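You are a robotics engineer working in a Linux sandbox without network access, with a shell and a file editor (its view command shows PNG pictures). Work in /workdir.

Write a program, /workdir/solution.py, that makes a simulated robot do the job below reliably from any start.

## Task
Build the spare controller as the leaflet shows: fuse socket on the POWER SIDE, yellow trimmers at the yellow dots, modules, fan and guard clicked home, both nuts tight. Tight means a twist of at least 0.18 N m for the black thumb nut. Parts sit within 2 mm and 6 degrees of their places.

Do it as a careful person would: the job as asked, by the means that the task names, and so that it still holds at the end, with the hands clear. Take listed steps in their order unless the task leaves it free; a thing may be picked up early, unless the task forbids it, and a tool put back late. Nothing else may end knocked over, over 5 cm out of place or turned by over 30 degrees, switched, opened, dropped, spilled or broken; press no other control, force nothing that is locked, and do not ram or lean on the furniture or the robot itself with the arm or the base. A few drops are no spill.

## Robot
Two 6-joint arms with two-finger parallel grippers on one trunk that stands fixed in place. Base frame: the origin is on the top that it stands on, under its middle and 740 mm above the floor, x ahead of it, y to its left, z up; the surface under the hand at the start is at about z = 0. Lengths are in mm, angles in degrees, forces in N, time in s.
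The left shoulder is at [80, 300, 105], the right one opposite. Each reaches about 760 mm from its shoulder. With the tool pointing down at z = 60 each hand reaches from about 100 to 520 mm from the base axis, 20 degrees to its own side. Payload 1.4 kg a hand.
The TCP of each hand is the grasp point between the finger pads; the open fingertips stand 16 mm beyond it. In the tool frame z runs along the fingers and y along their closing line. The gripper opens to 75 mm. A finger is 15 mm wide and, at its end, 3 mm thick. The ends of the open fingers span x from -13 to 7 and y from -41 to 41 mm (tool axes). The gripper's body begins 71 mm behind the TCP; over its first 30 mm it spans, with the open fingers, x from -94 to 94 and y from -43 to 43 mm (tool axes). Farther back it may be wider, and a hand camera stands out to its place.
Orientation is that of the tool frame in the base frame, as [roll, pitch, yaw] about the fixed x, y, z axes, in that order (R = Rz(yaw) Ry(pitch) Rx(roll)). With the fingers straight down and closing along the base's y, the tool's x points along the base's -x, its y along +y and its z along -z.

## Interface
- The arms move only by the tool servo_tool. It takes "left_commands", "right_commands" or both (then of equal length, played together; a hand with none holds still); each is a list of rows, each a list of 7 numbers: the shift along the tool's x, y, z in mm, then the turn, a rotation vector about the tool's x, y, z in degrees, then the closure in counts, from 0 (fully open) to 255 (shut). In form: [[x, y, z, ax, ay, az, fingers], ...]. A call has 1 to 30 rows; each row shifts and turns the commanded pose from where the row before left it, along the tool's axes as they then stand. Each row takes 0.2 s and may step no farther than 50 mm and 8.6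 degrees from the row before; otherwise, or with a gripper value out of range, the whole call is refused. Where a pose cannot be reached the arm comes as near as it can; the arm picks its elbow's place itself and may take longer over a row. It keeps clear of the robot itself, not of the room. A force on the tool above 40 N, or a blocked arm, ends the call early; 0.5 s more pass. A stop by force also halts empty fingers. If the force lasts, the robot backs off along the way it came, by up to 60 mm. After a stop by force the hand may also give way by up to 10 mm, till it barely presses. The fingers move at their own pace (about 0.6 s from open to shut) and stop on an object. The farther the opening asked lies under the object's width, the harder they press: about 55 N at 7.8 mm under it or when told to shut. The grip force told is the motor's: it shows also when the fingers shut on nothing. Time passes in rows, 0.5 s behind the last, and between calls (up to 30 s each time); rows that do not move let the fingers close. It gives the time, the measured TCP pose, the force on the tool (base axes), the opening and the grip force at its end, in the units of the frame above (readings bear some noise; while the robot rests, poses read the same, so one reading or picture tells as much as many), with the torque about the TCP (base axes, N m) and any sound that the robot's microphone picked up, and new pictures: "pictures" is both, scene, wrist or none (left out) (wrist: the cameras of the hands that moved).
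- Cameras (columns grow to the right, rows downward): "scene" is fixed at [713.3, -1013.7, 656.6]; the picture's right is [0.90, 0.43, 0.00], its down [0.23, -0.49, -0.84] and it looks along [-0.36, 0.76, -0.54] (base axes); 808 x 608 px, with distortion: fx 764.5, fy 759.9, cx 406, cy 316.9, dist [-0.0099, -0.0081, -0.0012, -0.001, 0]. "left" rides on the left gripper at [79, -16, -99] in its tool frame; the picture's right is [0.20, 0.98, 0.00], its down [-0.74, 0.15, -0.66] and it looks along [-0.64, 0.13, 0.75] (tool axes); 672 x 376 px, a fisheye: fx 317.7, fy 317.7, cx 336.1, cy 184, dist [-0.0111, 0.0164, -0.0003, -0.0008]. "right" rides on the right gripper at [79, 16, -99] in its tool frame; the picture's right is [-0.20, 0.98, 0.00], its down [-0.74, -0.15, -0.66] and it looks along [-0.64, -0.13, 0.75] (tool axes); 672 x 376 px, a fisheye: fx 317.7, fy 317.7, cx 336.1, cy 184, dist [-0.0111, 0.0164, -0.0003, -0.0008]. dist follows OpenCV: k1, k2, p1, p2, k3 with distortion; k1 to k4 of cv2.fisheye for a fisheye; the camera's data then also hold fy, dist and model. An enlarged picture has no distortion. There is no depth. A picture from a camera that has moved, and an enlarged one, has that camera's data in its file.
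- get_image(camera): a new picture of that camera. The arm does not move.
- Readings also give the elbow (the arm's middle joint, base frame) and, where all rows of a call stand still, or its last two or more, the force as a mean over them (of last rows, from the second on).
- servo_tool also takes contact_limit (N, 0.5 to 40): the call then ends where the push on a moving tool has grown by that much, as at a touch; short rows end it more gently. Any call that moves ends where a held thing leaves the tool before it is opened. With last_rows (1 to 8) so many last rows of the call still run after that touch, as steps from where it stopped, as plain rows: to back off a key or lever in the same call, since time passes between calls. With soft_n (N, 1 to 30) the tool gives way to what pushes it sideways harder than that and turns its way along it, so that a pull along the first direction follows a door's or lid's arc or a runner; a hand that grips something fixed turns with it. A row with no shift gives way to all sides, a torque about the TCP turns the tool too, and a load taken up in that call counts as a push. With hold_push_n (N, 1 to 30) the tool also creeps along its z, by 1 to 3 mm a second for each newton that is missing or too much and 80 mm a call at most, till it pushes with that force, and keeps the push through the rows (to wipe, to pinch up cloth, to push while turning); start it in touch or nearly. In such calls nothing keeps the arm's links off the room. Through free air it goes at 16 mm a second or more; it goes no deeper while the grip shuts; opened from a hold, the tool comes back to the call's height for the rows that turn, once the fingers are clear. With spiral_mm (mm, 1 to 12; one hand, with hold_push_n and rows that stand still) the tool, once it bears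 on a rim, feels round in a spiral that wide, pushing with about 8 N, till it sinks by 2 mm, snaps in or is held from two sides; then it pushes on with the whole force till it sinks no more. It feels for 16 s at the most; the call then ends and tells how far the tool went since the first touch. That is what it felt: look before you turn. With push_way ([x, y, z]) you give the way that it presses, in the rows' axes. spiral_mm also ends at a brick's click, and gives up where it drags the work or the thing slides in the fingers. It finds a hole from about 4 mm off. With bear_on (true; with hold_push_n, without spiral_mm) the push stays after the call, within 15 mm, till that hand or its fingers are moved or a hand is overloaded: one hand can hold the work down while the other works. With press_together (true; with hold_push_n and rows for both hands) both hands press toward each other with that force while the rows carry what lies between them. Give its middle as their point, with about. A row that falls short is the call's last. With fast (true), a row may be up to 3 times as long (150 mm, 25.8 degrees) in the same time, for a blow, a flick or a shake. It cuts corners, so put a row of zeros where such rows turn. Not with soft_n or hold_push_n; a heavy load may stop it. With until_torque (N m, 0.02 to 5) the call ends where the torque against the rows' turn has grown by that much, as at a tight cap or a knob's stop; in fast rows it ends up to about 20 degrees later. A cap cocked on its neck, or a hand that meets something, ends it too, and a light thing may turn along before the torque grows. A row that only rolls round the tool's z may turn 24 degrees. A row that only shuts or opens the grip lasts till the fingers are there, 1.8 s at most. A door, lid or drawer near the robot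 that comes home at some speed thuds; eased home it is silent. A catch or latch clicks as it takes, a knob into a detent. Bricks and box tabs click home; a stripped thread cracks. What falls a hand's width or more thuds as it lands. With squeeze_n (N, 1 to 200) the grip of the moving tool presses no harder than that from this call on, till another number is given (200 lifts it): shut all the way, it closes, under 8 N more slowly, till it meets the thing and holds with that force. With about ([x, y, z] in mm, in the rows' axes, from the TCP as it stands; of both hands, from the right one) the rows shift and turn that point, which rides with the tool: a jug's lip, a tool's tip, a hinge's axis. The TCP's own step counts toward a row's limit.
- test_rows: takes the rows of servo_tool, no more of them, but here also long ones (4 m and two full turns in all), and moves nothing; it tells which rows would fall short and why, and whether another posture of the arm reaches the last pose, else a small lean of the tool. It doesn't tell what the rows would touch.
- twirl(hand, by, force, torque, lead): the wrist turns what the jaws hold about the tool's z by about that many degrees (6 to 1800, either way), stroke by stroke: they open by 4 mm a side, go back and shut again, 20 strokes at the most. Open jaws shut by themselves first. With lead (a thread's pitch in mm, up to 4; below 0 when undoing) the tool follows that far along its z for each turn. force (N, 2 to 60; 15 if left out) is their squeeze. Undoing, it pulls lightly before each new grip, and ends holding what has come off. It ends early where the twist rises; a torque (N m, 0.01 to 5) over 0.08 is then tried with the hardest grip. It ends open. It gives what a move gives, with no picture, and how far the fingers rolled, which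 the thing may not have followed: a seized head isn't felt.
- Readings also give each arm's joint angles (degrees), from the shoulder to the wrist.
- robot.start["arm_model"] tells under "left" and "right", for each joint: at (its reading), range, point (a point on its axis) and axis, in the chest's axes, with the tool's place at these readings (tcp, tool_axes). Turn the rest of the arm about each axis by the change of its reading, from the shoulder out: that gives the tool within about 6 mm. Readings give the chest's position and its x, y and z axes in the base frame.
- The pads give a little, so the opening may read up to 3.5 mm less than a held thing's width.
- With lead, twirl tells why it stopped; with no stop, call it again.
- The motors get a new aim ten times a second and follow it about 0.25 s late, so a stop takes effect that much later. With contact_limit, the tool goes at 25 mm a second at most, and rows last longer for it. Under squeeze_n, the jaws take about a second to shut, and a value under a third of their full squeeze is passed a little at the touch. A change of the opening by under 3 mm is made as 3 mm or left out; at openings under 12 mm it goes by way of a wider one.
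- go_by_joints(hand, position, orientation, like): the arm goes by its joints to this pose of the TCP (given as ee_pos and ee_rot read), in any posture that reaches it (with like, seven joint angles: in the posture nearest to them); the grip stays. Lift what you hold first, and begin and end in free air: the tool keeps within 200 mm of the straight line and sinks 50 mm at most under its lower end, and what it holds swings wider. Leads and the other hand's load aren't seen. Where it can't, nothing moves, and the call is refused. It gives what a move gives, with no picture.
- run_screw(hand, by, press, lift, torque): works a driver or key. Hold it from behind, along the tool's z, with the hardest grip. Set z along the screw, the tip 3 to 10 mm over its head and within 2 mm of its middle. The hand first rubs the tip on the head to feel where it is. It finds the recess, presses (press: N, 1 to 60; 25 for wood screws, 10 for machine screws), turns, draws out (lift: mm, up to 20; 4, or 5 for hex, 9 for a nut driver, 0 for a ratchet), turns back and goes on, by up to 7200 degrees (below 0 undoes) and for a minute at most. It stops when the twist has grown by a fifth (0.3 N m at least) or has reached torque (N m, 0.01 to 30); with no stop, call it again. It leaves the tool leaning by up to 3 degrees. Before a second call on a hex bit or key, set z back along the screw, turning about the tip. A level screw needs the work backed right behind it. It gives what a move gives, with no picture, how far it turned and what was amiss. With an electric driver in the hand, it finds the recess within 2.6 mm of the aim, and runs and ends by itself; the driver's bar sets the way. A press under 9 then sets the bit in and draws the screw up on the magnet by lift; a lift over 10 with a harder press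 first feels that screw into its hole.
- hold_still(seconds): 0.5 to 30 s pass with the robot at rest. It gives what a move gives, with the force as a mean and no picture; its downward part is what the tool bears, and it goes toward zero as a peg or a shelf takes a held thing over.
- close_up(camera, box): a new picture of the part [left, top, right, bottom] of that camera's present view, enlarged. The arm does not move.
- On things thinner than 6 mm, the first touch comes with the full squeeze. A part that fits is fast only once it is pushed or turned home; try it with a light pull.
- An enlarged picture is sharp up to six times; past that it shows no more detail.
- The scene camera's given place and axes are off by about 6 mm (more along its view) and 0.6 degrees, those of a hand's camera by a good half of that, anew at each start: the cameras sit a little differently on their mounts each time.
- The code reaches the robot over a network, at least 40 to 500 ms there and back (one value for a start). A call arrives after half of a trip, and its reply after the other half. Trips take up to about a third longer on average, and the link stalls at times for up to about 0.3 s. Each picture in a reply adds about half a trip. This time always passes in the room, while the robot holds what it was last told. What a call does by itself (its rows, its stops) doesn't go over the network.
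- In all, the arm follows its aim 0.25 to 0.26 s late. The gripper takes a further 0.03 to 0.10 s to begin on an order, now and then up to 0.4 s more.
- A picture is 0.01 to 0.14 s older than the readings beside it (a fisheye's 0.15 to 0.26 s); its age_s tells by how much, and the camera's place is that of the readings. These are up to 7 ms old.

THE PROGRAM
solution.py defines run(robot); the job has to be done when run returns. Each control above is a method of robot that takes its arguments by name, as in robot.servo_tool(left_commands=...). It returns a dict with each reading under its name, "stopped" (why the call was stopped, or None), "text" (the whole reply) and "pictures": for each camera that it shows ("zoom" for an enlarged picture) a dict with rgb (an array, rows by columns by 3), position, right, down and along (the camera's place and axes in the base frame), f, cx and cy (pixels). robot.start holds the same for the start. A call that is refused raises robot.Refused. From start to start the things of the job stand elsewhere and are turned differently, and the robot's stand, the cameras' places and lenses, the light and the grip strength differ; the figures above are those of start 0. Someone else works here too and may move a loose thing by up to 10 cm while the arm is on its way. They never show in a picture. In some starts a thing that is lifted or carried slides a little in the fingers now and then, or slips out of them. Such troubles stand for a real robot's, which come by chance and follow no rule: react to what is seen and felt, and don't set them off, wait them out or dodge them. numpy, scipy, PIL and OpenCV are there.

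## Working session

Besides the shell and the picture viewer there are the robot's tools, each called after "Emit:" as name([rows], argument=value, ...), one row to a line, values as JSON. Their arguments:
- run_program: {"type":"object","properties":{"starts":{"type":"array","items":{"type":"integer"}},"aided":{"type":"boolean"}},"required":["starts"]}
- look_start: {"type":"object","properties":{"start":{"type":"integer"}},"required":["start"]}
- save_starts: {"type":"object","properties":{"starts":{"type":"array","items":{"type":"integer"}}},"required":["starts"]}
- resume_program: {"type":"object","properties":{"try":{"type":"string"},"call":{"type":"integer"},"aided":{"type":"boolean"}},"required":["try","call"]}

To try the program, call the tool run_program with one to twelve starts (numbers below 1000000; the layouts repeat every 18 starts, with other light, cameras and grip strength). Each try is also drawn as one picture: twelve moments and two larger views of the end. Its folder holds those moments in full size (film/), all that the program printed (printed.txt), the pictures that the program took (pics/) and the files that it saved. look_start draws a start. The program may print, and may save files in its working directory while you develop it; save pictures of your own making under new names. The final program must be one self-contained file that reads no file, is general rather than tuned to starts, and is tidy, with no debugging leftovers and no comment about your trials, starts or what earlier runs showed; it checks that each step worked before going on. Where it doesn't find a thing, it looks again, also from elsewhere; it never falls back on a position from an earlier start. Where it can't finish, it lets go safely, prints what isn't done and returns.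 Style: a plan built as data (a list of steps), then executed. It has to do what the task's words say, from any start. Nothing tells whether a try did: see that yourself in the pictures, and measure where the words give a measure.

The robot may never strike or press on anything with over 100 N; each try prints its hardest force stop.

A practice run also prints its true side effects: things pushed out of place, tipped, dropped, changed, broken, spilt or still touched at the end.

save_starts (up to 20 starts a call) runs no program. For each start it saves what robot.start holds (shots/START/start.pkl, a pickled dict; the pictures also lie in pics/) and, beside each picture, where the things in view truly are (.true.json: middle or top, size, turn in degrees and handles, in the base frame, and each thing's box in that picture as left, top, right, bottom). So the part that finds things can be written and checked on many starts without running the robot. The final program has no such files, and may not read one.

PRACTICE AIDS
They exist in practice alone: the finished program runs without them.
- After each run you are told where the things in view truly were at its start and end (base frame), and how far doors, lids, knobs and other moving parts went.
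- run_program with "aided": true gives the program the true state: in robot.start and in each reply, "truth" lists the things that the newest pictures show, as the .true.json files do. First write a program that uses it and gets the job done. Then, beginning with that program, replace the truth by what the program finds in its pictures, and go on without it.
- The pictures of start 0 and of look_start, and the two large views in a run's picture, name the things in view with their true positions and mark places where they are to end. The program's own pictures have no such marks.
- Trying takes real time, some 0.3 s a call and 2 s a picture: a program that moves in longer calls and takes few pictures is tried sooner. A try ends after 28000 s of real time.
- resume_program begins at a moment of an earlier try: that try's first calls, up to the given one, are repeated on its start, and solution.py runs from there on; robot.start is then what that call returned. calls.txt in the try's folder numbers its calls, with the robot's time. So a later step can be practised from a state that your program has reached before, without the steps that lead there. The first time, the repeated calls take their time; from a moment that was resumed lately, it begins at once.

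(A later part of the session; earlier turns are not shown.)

View /workdir/tmp/a.png

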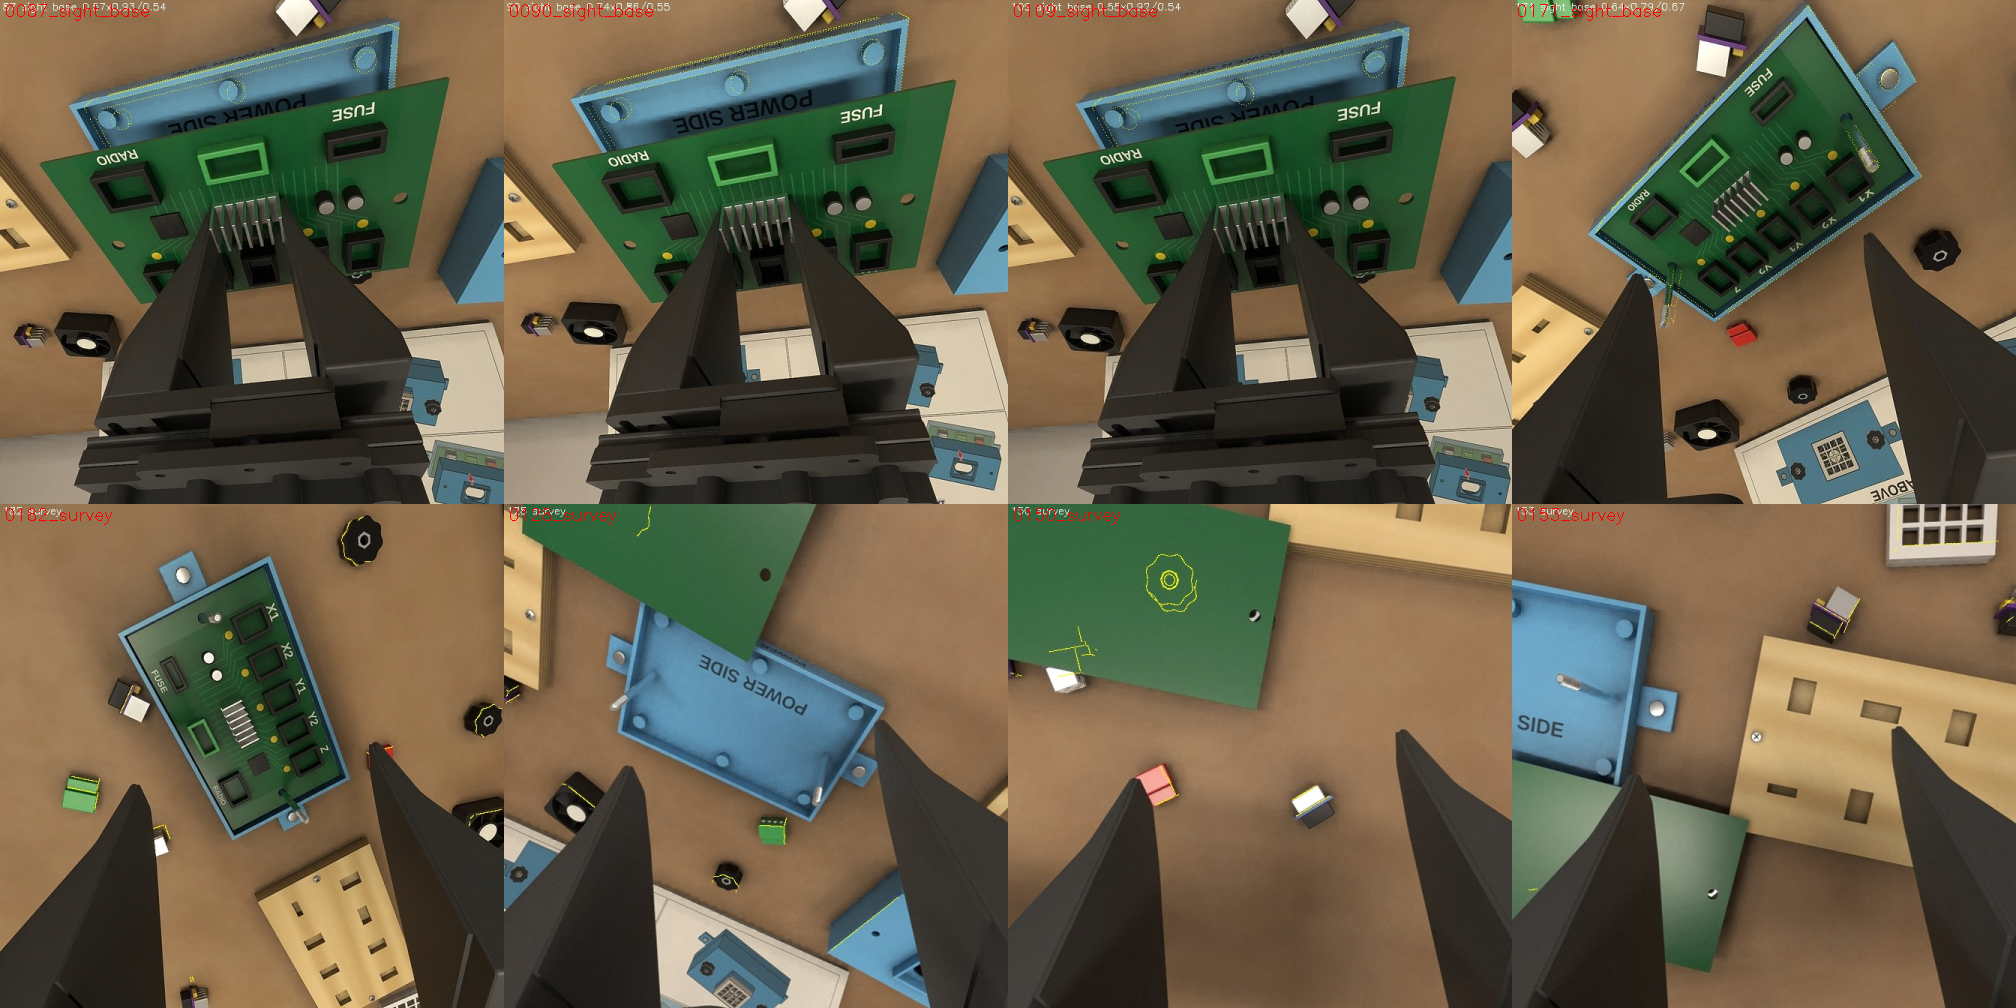

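```bash
cd /workdir; wc -l src/*.py; cat src/l_fit.py
```

```text
    85 src/a_head.py
   148 src/b_shape.py
   151 src/c_parts.py
   400 src/d_view.py
   281 src/e_arm.py
   186 src/f_bench.py
    32 src/g_calibration.py
   275 src/h_plan.py
    82 src/i_move.py
   208 src/j_look.py
   146 src/k_handle.py
   223 src/l_fit.py
   142 src/m_job.py
  2359 total


# ---------------------------------------------------------------- fitting

STUD_SHOULDER = 51.6        # from this height down, the studs fill the holes of board and hood
NUT_TORQUE, THREAD_PITCH, WINDING_STEP, NUT_OPENING = 0.42, 0.85, 7.5, 38
NUT_GRIP = pose(5 * UP) @ spin(x=180) @ pose(-FINGER_TIP)


@dataclass
class Step:
    """One part to be fitted."""
    title: str
    part: str
    host: str               # what it goes on
    seat: tuple             # its place in the host's frame
    fasten: str             # how it goes home: it rests, clicks or screws
    mouth: float            # how far above its place it first meets what guides it
    headroom: float         # how far above its place it clears everything
    tilt: float = 6         # how far the hand may lean
    pecks: int = 1          # how often it is tried round its aim before the hand feels for the mouth
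    watched: bool = False   # whether it hides its host from the hand's camera


def module(title, part, socket):
    return Step(title, part, "board", (*socket, BOARD_TOP), "click", SOCKET_TOP - BOARD_TOP, 30)


PLAN = [
    Step("board", "board", "base", (0, 0, POST_TOP), "rest", STUD_SHOULDER - POST_TOP, 70, tilt=25),
    *[module(f"driver {number}", "driver", socket) for number, socket in enumerate(DRIVER_SOCKETS, 1)],
    module("radio", "radio", RADIO_SOCKET),
    module("terminal block", "terminal block", TERMINAL_SOCKET),
    module("fuse", "fuse", FUSE_SOCKET),
    Step("hood", "hood", "base", (0, 0, RIM), "rest", STUD_SHOULDER - RIM - HOOD_TOP + 3, 62, tilt=25, watched=True),
    Step("fan", "fan", "hood", (0, 0, HOOD_TOP), "click", 9.7, 22, tilt=10),
    Step("guard", "guard", "hood", (0, 0, HOOD_TOP + 14.5), "click", 6, 22, tilt=10),
    *[Step(f"nut {number}", "nut", "hood", (x, 0, HOOD_TOP), "screw", STUD_TOP - RIM - HOOD_TOP, 30, tilt=1, pecks=7)
      for number, x in enumerate(both(STUD_X), 1)],
]


class Misfit(Trouble):
    """A part lies on its seat in a way that only taking it off again can mend."""


class Fitter(Handler):
    """Puts a held part on its seat, and fastens it."""

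    def seat(self, step):
        return self.bench.one(step.host).pose @ pose(step.seat)

    def goal(self, step):
        return Goal([self.seat(step) @ turn for turn in KINDS[step.part].turns], step.headroom, step.tilt)

    def over(self, arm, seat, height):
        """The joints that hold the part at a height over its seat."""
        return arm.solve(seat @ pose(height * UP) @ inv(arm.hold))

    def height(self, arm, seat):
        return (inv(seat) @ arm.tool @ arm.hold)[2, 3]

    def lower(self, arm, seat, start, end):
        heights = np.linspace(start, end, 1 + int(np.ceil(abs(start - end) / 4)))
        self.go(arm, [self.over(arm, seat, height) for height in heights], stride=6)

    def look_again(self, arm, step, seat):
        """Measures the hold, and gives the seat as it is seen from where the hand is."""
        host = self.bench.one(step.host)
        self.sense_hold(arm)
        if tilt_of(seat @ inv(arm.hold)) > step.tilt + 12:
            raise Trouble(f"the {step.part} has turned in the fingers")
        if step.watched:
            seen = upright(arm.tool @ arm.hold @ inv(self.watch(arm.held, host)))
            seen[2, 3] = host.pose[2, 3]
        else:
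            seen = self.sight(arm, host, 6, (2, 0.7))
        seat = nearest(KINDS[step.part], seen @ pose(step.seat), seat)
        DEV("line up", data=offset(np.eye(4), inv(seat) @ arm.tool @ arm.hold))
        return seat

    def entered(self, arm, step, seat):
        return self.robot.clicked or self.height(arm, seat) < step.mouth - min(3, step.mouth / 2)

    def enter(self, arm, step, seat):
        """Takes the part into its mouth, and gives its seat."""
        self.travel(arm, self.over(arm, seat, step.headroom))
        for height in (step.mouth + 22, step.mouth + 4):
            if height < step.headroom - 8:
                seat = self.look_again(arm, step, seat)
                self.lower(arm, seat, self.height(arm, seat), height)
        catch = step.mouth
        for radius in (0.9, 1.5, 1.0, 2.0):
            seat = self.look_again(arm, step, seat)
            catch = max(catch, self.height(arm, seat) - 8)
            for peck in range(step.pecks):
                aim = seat @ pose(carry(spin(z=137.5 * peck), (radius * min(peck, 1), 0, 0)))
                self.lower(arm, aim, catch + 4, catch + 2.5)
                arm.settle(self.over(arm, aim, catch + 2.5), 0.7)
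                DEV("before", data=offset(np.eye(4), inv(seat) @ arm.tool @ arm.hold))
                self.lower(arm, aim, catch, step.mouth - 6.5)
                DEV("enter", data=np.r_[offset(np.eye(4), inv(seat) @ arm.tool @ arm.hold), arm.read("ft_force")])
                if self.entered(arm, step, seat):
                    return seat
                catch = max(self.height(arm, seat) + 1, step.mouth)
            arm.bear_down(8, spiral_mm=4)
            DEV("spiral", data=np.r_[offset(np.eye(4), inv(seat) @ arm.tool @ arm.hold), arm.read("ft_force")])
            if self.entered(arm, step, seat):
                return seat
            self.lower(arm, seat, catch + 7, catch + 4)
        raise Trouble(f"the {step.part} does not go in")

    def offer(self, arm, step, seat):
        """Takes the held part down onto its seat, as far as it goes."""
        self.robot.clicked = False
        seat = self.enter(arm, step, seat)
        if step.fasten == "click":
            for force in (18, 24):
                if not self.robot.clicked:
                    arm.bear_down(force)
                    DEV("pushed", data=np.r_[offset(np.eye(4), inv(seat) @ arm.tool @ arm.hold), force, arm.read("ft_force")])
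        else:
            height = self.height(arm, seat)
            self.lower(arm, seat, height, min(height, 5))
            self.touch_down(arm, seat @ inv(arm.hold))

    def misfit(self, arm, step, thing):
        """How far a part is seen to be from its place, less what an error along the line of sight explains."""
        seen = thing.pose = self.sight(arm, thing, 6, (2, 2, 3, 2, 2, 3))
        seat = nearest(thing.kind, self.sight(arm, self.bench.one(step.host), 6, (2, 0.7)) @ pose(step.seat), seen)
        miss, ray = offset(np.eye(4), inv(seat) @ seen), carry(inv(seat) @ arm.tool, arm.mount[:3, 3])
        ray /= norm(ray)
        return miss - np.r_[ray, 0, 0, 0] * (miss[:2] @ ray[:2]) / (ray[:2] @ ray[:2] + 0.3)

    def check(self, arm, step, thing, rise):
        """Makes sure, if need be from several sides, that a part is over its place and no higher than this."""
        for look in range(3):
            if look or step.watched:
                arm = self.face(thing.middle, 150 + thing.kind.shape.radius, slant=50 if step.watched else 30) or arm
            with suppress(Trouble):
                miss = self.misfit(arm, step, thing)
                DEV("CHECK " + step.title, data=miss)
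                if norm(miss[:2]) < 3 and -3.5 < miss[2] < rise and norm(miss[3:5]) < 6:
                    return
        raise Misfit(f"the {step.part} does not sit in its place")

    def rest(self, arm, step, thing):
        self.check(arm, step, thing, 2.5)

    def click(self, arm, step, thing):
        """Presses on the part with the shut fingers, unless it has been heard to click already."""
        if self.robot.clicked:
            return
        self.check(arm, step, thing, step.mouth + 1)
        top = carry(thing.pose, thing.kind.shape.corners[:, 2].max() * UP)
        tools = fingertip_on(top, any_attitudes(self.random, 2000, 15))
        costs = Room(arm, self.bench.heights(arm, thing)).costs(tools, 0) + 0.02 * tilt_of(tools)
        costs += norm(np.nan_to_num(arm.solve(tools)) - arm.joints, axis=1) / 200
        joints = self.reach_for(arm, thing, inv(thing.pose) @ tools[costs.argmin()], 40)
        if joints is None:
            raise Trouble(f"the {step.part} cannot be pressed")
        self.touch(arm, arm.tool_at(joints))
        for force in (18, 24, 30):
            if not self.robot.clicked:
                arm.bear_down(force)
                DEV("poked", data=np.r_[offset(arm.tool_at(joints), arm.tool), force, arm.read("ft_force")])
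        if not self.robot.clicked:
            arm.send([np.r_[-3 * UP @ arm.tool[:3, :3], 0, 0, 0]] * 8)
            DEV("rammed", data=np.r_[offset(arm.tool_at(joints), arm.tool), force, arm.read("ft_force")])
        arm.relax()
        self.lift(arm, HOVER)
        if not self.robot.clicked:
            raise Misfit(f"the {step.part} does not click home")

    def longest_stroke(self, arm, nut):
        """Grips in a nut's frame that turn it clockwise, from a pair of its flats on, as far as the arm can."""
        grips = turning(2, -np.arange(0, 600, WINDING_STEP)) @ NUT_GRIP
        tools = upright(nut.pose) @ grips
        joints = arm.solve(tools)
        able = np.isfinite(Room(arm, self.bench.heights(arm, nut)).costs(tools, NUT_OPENING)) & (arm.leeway(joints) > 7)
        return max((grips[first:first + np.argmin(np.r_[able[first:first + 31], False])]
                    for first in range(0, 48, round(45 / WINDING_STEP))), key=len)

    def stroke(self, arm, nut):
        """Takes a new grip on a nut and turns it; tells whether it has come tight."""
        grips = self.longest_stroke(arm, nut)
        arm.open_to(NUT_OPENING)
        self.travel(arm, arm.above(upright(nut.pose) @ grips[0], 18))
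        nut.pose = upright(self.sight(arm, nut, 6, (3, 3, 2, 1, 1, 8)))
        tools = nut.pose @ grips
        self.go(arm, arm.rise(arm.solve(tools[0]), 16)[::-1], stride=6)
        arm.settle(arm.solve(tools[0]), 1.0, 1)
        arm.open_to(0)
        if abs(arm.opening - 24.5) > 3:
            raise Trouble("the fingers missed the nut")
        path = [joints for joints in arm.solve(moved(tools[1:], -3 * UP)) if arm.leeway(joints) > 0]
        arm.follow(path, until_torque=0.6 * NUT_TORQUE)
        DEV("stroke", data=np.r_[len(path), arm.read("moment")[2] * 100, arm.read("ft_force"), arm.joints[5], arm.opening, nut.pose[:3, 3]])
        for joints in path:
            if joints[5] > arm.joints[5] + 3 and arm.read("moment")[2] < NUT_TORQUE:
                self.go(arm, [joints])
                DEV("notch", data=np.r_[arm.read("moment")[2] * 100, arm.read("ft_force"), arm.joints[5], arm.opening])
        turned = arm.rolled(tools[0])
        nut.pose = nut.pose @ pose(-THREAD_PITCH * turned / 360 * UP, (0, 0, -turned))
        return arm.read("moment")[2] >= NUT_TORQUE

    def screw(self, arm, step, nut):
        """Winds a nut down until it is tight on its seat."""
        if not nut.seated:
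            self.check(arm, step, nut, step.mouth - 2)
            nut.seated = True
        arm = max(self.arms, key=lambda each: len(self.longest_stroke(each, nut)) + 12 * (each is arm))
        if not arm.calibrated:
            self.calibrate(arm)
        if not any(self.stroke(arm, nut) for _ in range(30)):
            raise Trouble("the nut does not come tight")
        arm.relax()
        arm.open_to(NUT_OPENING)
        self.lift(arm, 25)
        try:
            self.check(arm, step, nut, 3.5)
        except Misfit as misfit:
            raise Trouble("the nut binds above its seat") from misfit
```

```bash
cd /workdir; cat src/j_look.py src/m_job.py
```

```text
# ---------------------------------------------------------------- looking

SPOTTING_ORDER = ("hood", "tray", "board", "rail", "fuse", "terminal block", "driver", "radio", "fan", "guard", "nut")


def lettering(view, base_pose):
    """How much more print the base's floor shows on its -y side than on its +y side."""
    def print_on(side):
        strip = np.stack(np.meshgrid(np.linspace(-36, 36, 144), side * np.linspace(19, 27, 16), [3]), -1)[:, :, 0]
        light = view.tones_at(view.project(carry(base_pose, strip)))[..., 0]
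        return np.median(light.reshape(16, 9, 16).std((0, 2)))
    return print_on(-1) - print_on(1)


class Looker(Mover):
    """Keeps the knowledge of the bench up to date."""

    def __init__(self, robot):
        super().__init__(robot)
        self.calibration = None
        self.scene, self.scene_error = robot.start["pictures"]["scene"], np.eye(4)

    def with_arms(self, view):
        for arm in self.arms:
            view.arms += arm.bodies(arm.joints)
            if arm.held:
                arm.held.pose = arm.tool @ arm.hold
        return view

    def picture(self, arm, point, radius):
        return self.with_arms(arm.view(point, radius))

    def overview(self, turn=PARKED[0]):
        """The scene camera's view, with the arms turned out of its way."""
        for arm in self.arms:
            self.park(arm, np.r_[turn * arm.side, (PARKED if turn > 120 else FOLDED)[1:]])
        view = self.with_arms(scene_view(self.robot))
        view.camera = self.scene_error @ view.camera
        return view

    def spot_all(self, view, close):
        for name in SPOTTING_ORDER:
            self.bench.spot(view, name, close)
        self.bench.chart(view)

    def get_bearings(self):
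        """Finds the base, its POWER SIDE, the leaflet and the parts, and makes the cameras agree."""
        self.bench.things, self.scene_error = [], np.eye(4)
        for turn in (PARKED[0], 100, 60):
            view = self.overview(turn)
            self.bench.spot(view, "hood")
            self.bench.spot(view, "base")
            if self.bench.all("base"):
                break
        else:
            raise Trouble("the base is not to be seen")
        base = self.bench.one("base")
        self.bench.veil(view, base)
        seen = view.refine(BASE, base.pose, (10, 3), 3).pose
        point = view.on_level(view.project(carry(seen, 10 * UP)), 10)[0]
        base.pose, base.seated = pose(point * (1, 1, 0), (0, 0, heading(seen[:3, 0]))), True
        self.bench.spot_leaflet(view)
        self.calibration = Calibration(self.arms, base.pose)
        side = self.calibrate(min(self.arms, key=lambda arm: norm(arm.foot - base.middle)))
        if abs(side) < 0.1:
            raise Trouble("the words POWER SIDE are not to be read")
        base.pose, base.error = base.pose @ spin(z=180 * (side < 0)), 1.5
        turn = aligning(point - view.eye, carry(base.pose, 10 * UP) - view.eye)
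        self.scene_error = pose(view.eye) @ turn @ pose(-view.eye)
        view.camera, self.bench.things = self.scene_error @ view.camera, [base]
        self.bench.spot_leaflet(view)
        self.spot_all(view, close=False)
        self.survey(base.middle, 115)
        for name in ("hood", "board"):
            if self.bench.lacks(name):
                self.search(name)

    def calibrate(self, arm):
        """Looks at the work from several sides; tells on which side the base's floor is lettered."""
        base, sides = self.bench.one("base"), []
        work = max((thing for thing in self.bench.things if thing.seated and thing.kind.floor),
                   key=lambda thing: thing.pose[2, 3])
        for roll, pitch in ((0, 170), (70, 150), (-70, 150), (0, 125), (40, 170), (-40, 135), (0, 150)):
            def liking(joints):
                return (abs(joints[:, 5] - roll) + abs(joints[:, 1:4].sum(1) - pitch)) / 30
            joints = self.vantage(arm, work.pose[:3, 3], 280, liking=liking)
            if joints is None:
                continue
            arm.open_to(30, now=False)
            self.travel(arm, joints)
            if not sides and not arm.find_mount():
                continue
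            view = self.picture(arm, work.middle, 135 if sides else 190)
            self.bench.veil(view, work, base)
            guesses = [work.pose @ spin(z=yaw) for yaw in ((0,) if sides else range(-8, 9, 2))]
            fit = view.locate(work.kind, guesses, 25 if sides else 70, (20, 6), apart=1)
            DEV("calibrate", view, [(work.kind.shape, fit)], offset(fit.pose, work.pose))
            if fit.merit > 0.5:
                sides.append(lettering(view, fit.pose))
                found = self.calibration.add(arm, fit.pose @ inv(work.pose) @ base.pose, fit.spread)
                change = nearest(base.kind, found, base.pose) @ inv(base.pose)
                self.scene_error = change @ self.scene_error
                for thing in self.bench.things:
                    thing.pose = change @ thing.pose
                DEV("trim", None, [], np.r_[arm.trim, sum(sides)])
            if len(sides) == 4:
                break
        arm.calibrated = len(sides) > 1
        if not arm.calibrated:
            raise Trouble(f"the {arm.name} hand's camera does not find the {work.kind.name}")
        return sum(sides)

    def face(self, point, distance, slant=0):
        """Brings a hand's camera over a point; gives that arm, or None if neither gets there."""
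        for arm in sorted(self.arms, key=lambda arm: (not arm.calibrated, norm(arm.foot - point))):
            joints = self.vantage(arm, point, distance, slant)
            if joints is not None:
                if not arm.calibrated:
                    self.calibrate(arm)
                arm.open_to(FULL_OPENING, now=False)
                self.travel(arm, joints)
                return arm
        return None

    def survey(self, point, radius):
        """Looks down on a place with a hand's camera, and finds all loose things there anew."""
        arm, bench = self.face(point, 1.2 * radius + 110), self.bench
        if arm is None:
            return
        view = self.picture(arm, point, radius)
        bench.veil(view, *bench.loose())
        shown = [thing for thing in bench.loose() if view.outline(thing.kind.shape, thing.pose, 100)[-1] > 0.8]
        bench.things = [thing for thing in bench.things if thing not in shown]
        self.spot_all(view, close=True)
        for thing in shown:
            if bench.lacks(thing.kind.name) and not bench.taken(thing):
                bench.veil(view)
                fit = view.locate(thing.kind, [thing.pose], 12, (6, 6, 4, 4, 4, 6))
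                if fit.score > GOOD_FIT:
                    bench.put(thing, fit.pose)
                if fit.score > GOOD_FIT or not on_map(bench.bare, thing.middle):
                    thing.error = 1.5 if fit.score > GOOD_FIT else max(thing.error, 5.0)
                    bench.things.append(thing)
        DEV("survey", view, [(t.kind.shape, Fit(t.pose)) for t in self.bench.loose()], point)

    def search(self, name):
        """Looks for a loose part: from afar, then with the hands' cameras wherever the bench is not bare."""
        bench, base = self.bench, self.bench.one("base")
        self.spot_all(self.overview(), close=False)
        doubt = cv2.blur(np.float32(~bench.bare & (bench.heights(self.arms[0], clutter=0) < 2)), (151, 151))
        grid = carry(base.pose, [(x, y, 0) for x in range(-480, 481, 160) for y in range(-320, 321, 160)])
        grid = [point for point in grid if on_map(doubt, point) > 0]
        for point in sorted(grid, key=lambda point: norm(point - base.middle) / 1000 - min(on_map(doubt, point), 0.2)):
            if bench.loose(name):
                break
            self.survey(point, 135)
        if not bench.loose(name):
            raise Trouble(f"the {name} is nowhere to be found")

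    def find(self, name, point):
        """The loose part of a kind that is nearest to a point, as a close look shows it."""
        bench = self.bench
        for _ in range(5):
            if not bench.loose(name):
                self.search(name)
            thing = min(bench.loose(name), key=lambda each: norm(each.middle - point))
            point, thing.error = thing.middle, max(thing.error, 5.0)
            self.survey(point, thing.kind.shape.radius + 65)
            found = [each for each in bench.loose(name) if norm(each.middle - point) < 40 and each.error < 2]
            if found:
                return min(found, key=lambda each: norm(each.middle - point))
            bench.things = [each for each in bench.things if each is not thing]
            self.survey(point, 150)
        raise Trouble(f"the {name} is not to be made out")

    def sight(self, arm, thing, reach, spread):
        """The pose of a thing as this hand's camera sees it from where it is."""
        kind, shape = thing.kind, thing.kind.shape
        view = self.picture(arm, thing.middle, 1.1 * shape.radius + reach)
        self.bench.veil(view, thing)
        starts = view.locate(kind, [thing.pose], reach, spread), view.refine(shape, thing.pose, spread, reach / 4, 300)
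        fit = view.hunt(shape, thing.pose, spread, [start.pose for start in starts])
        if kind.fallen and fit.edges < 0.74:        # it may lie in another way than was thought
            for other in self.bench.sightings(view, kind, close=True)[:1]:
                DEV("other " + kind.name, view, [(shape, other), (shape, fit)], offset(thing.pose, other.pose))
                fit = other if other.merit > fit.merit + 0.08 else fit
        DEV("sight " + kind.name, view, [(shape, fit)], offset(thing.pose, fit.pose))
        if not fit.likely:
            raise Trouble(f"the {kind.name} is not where it was")
        return nearest(kind, fit.pose, thing.pose)

    def watch(self, thing, host):
        """The pose of a thing in the frame of its host, as the scene camera sees the two."""
        view = self.with_arms(scene_detail(self.robot, self.scene, host.middle, host.kind.shape.radius + 15))
        view.camera = self.scene_error @ view.camera
        self.bench.veil(view, host)
        first = view.refine(host.kind.shape, host.pose, (3, 0.7), 3)
        under = view.hunt(host.kind.shape, host.pose, (3, 0.7), [first.pose])
        self.bench.veil(view, thing, host)
        guess = under.pose @ inv(host.pose) @ thing.pose
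        starts = [guess @ pose((x, y, 0)) for x, y in itertools.product((-6, -3, 0, 3, 6), repeat=2)]
        over = view.hunt(thing.kind.shape, guess, (3, 3, 2, 0.7, 0.7, 1), starts)
        DEV("watch " + thing.kind.name, view, [(thing.kind.shape, over), (host.kind.shape, under)], np.r_[offset(host.pose, under.pose), offset(inv(host.pose) @ thing.pose, inv(under.pose) @ over.pose)])
        if min(under.score, over.score) < 0.7 * GOOD_FIT:
            raise Trouble(f"the {thing.kind.name} is not to be made out over the {host.kind.name}")
        return inv(under.pose) @ over.pose


# ---------------------------------------------------------------- the job

ATTEMPTS = 10


class Job(Fitter):
    """Works through the plan, and starts a step afresh when something goes wrong in it."""

    def __init__(self, robot):
        super().__init__(robot)
        self.troubles = 0
        self.journey = None     # the route and the pick of the part that was taken last
        self.offered = None     # the arm and the part, from when that is let go on its seat until it is fast

    def take(self, thing, goal, direct):
        """Does the first stage of a thing's way to the goal; gives the arm if that then holds it."""
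        for _ in range(3):
            route = Route(self.bench, thing, goal, self.random, direct)
            move = (route.pick(whim=0.4 * self.troubles) or route.drag()
                    or route.pick(whim=1, anyhow=True) or route.drag(anyhow=True))
            if move is None:
                raise Trouble(f"the {thing.kind.name} cannot be taken hold of")
            if isinstance(move, Drag):
                DEV("drag " + thing.kind.name + " " + move.arm.name, data=np.r_[move.shift, tilt_of(thing.pose @ move.approach), thing.middle])
                return self.drag(thing, move)
            DEV("route " + thing.kind.name + " " + move.room.arm.name, data=np.r_[LAST[0], move.gap, move.grip.width, tilt_of(thing.pose @ move.approach), thing.middle])
            self.journey = route, move
            if self.pick(thing, move):
                return move.room.arm
        raise Trouble(f"the {thing.kind.name} does not lie where it seems to")

    def put_aside(self, arm):
        route, pick = self.journey
        frame = route.stopover(pick)
        self.set_down(arm, moved(arm.tool, -(arm.tool @ arm.hold)[2, 3] * UP) @ arm.hold if frame is None else frame)

    def fetch(self, step):
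        """Gets a part for this step into a hand, held so that it can be fitted; gives arm and seat."""
        goal, point = self.goal(step), self.seat(step)[:3, 3]
        for _ in range(7):
            thing = self.find(step.part, point)
            arm = self.take(thing, goal, direct=True)
            if arm:
                pick = self.journey[1]
                costs = goal.costs(pick.room, [replace(pick.grip, pose=inv(arm.hold))], give=1.5)[:, 0]
                if costs.min() < np.inf:
                    return arm, goal.poses[costs.argmin()]
                self.put_aside(arm)
            point = thing.middle
        raise Trouble(f"the {step.part} cannot be brought into a fit hold")

    def clear_way(self, step):
        """Takes out whatever else lies in or on the work."""
        base = self.bench.one("base")
        for _ in range(12):
            strays = [each for each in self.bench.loose() if base.spans(each.middle) and each.kind.name != step.part]
            if not strays:
                return
            thing = self.find(strays[0].kind.name, strays[0].middle)
            later = next(each for each in PLAN if each.part == thing.kind.name)
            seat = base.pose @ pose((*later.seat[:2], 30))
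            goal = Goal([seat @ turn for turn in thing.kind.turns], later.headroom, later.tilt)
            if base.spans(thing.middle) and (arm := self.take(thing, goal, direct=False)):
                self.put_aside(arm)
        raise Trouble("the work cannot be cleared")

    def fit(self, step):
        if self.offered is None:
            self.clear_way(step)
            arm, seat = self.fetch(step)
            checkpoint(self, step.title + " held")
            self.offer(arm, step, seat)
            self.offered = arm, arm.held
            self.let_go(arm)
            checkpoint(self, step.title + " offered")
        arm, thing = self.offered
        getattr(self, step.fasten)(arm, step, thing)
        thing.pose, thing.seated, thing.error = nearest(thing.kind, self.seat(step), thing.pose), True, 1.0
        self.offered = None
        checkpoint(self, step.title + " done")

    def recover(self):
        """Empties the hands and takes them clear."""
        for arm in self.arms:
            thing = arm.held
            if arm.tool[2, 3] > 250 and not thing:
                continue
            arm.command = None
            arm.send([np.zeros(6)])
            if thing and arm.opening > 2:
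                self.lift(arm, 25)
                self.put_aside(arm)
                continue
            if thing:
                thing.pose, arm.held = arm.tool @ arm.hold, None
                thing.pose, thing.error = moved(thing.pose, -thing.foot * UP), 20.0
            arm.open_to(max(arm.opening + 2 * GAP, 13))
            self.lift(arm, HOVER)

    def persist(self, title, action, *arguments):
        """Tries an action until it works; False if it never does."""
        for self.troubles in range(ATTEMPTS):
            try:
                if self.troubles:
                    self.recover()
                action(*arguments)
                return True
            except Exception as trouble:
                print(f"{title}: {trouble}")
                DEV("TROUBLE " + title, data=trouble_text(trouble))
                if isinstance(trouble, Misfit):
                    self.offered = None
        return False

    def withdraw(self):
        with suppress(Exception):
            self.recover()
        for arm in self.arms:
            if arm.held:
                self.touch_down(arm, moved(arm.tool, -(arm.tool @ arm.hold)[2, 3] * UP))
                self.let_go(arm)
            self.park(arm)

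    def work(self, plan):
        """Does the steps in their order; gives those that are not done."""
        if not self.persist("getting bearings", self.get_bearings):
            return plan
        checkpoint(self, "bearings")
        for number, step in enumerate(plan):
            if not self.persist(step.title, self.fit, step):
                return plan[number:]
        return []


def run(robot):
    job = Job(robot)
    left = job.work(PLAN)
    with suppress(Exception):
        job.withdraw()
    print("Not done: " + ", ".join(step.title for step in left) if left else "The controller is built.")
```

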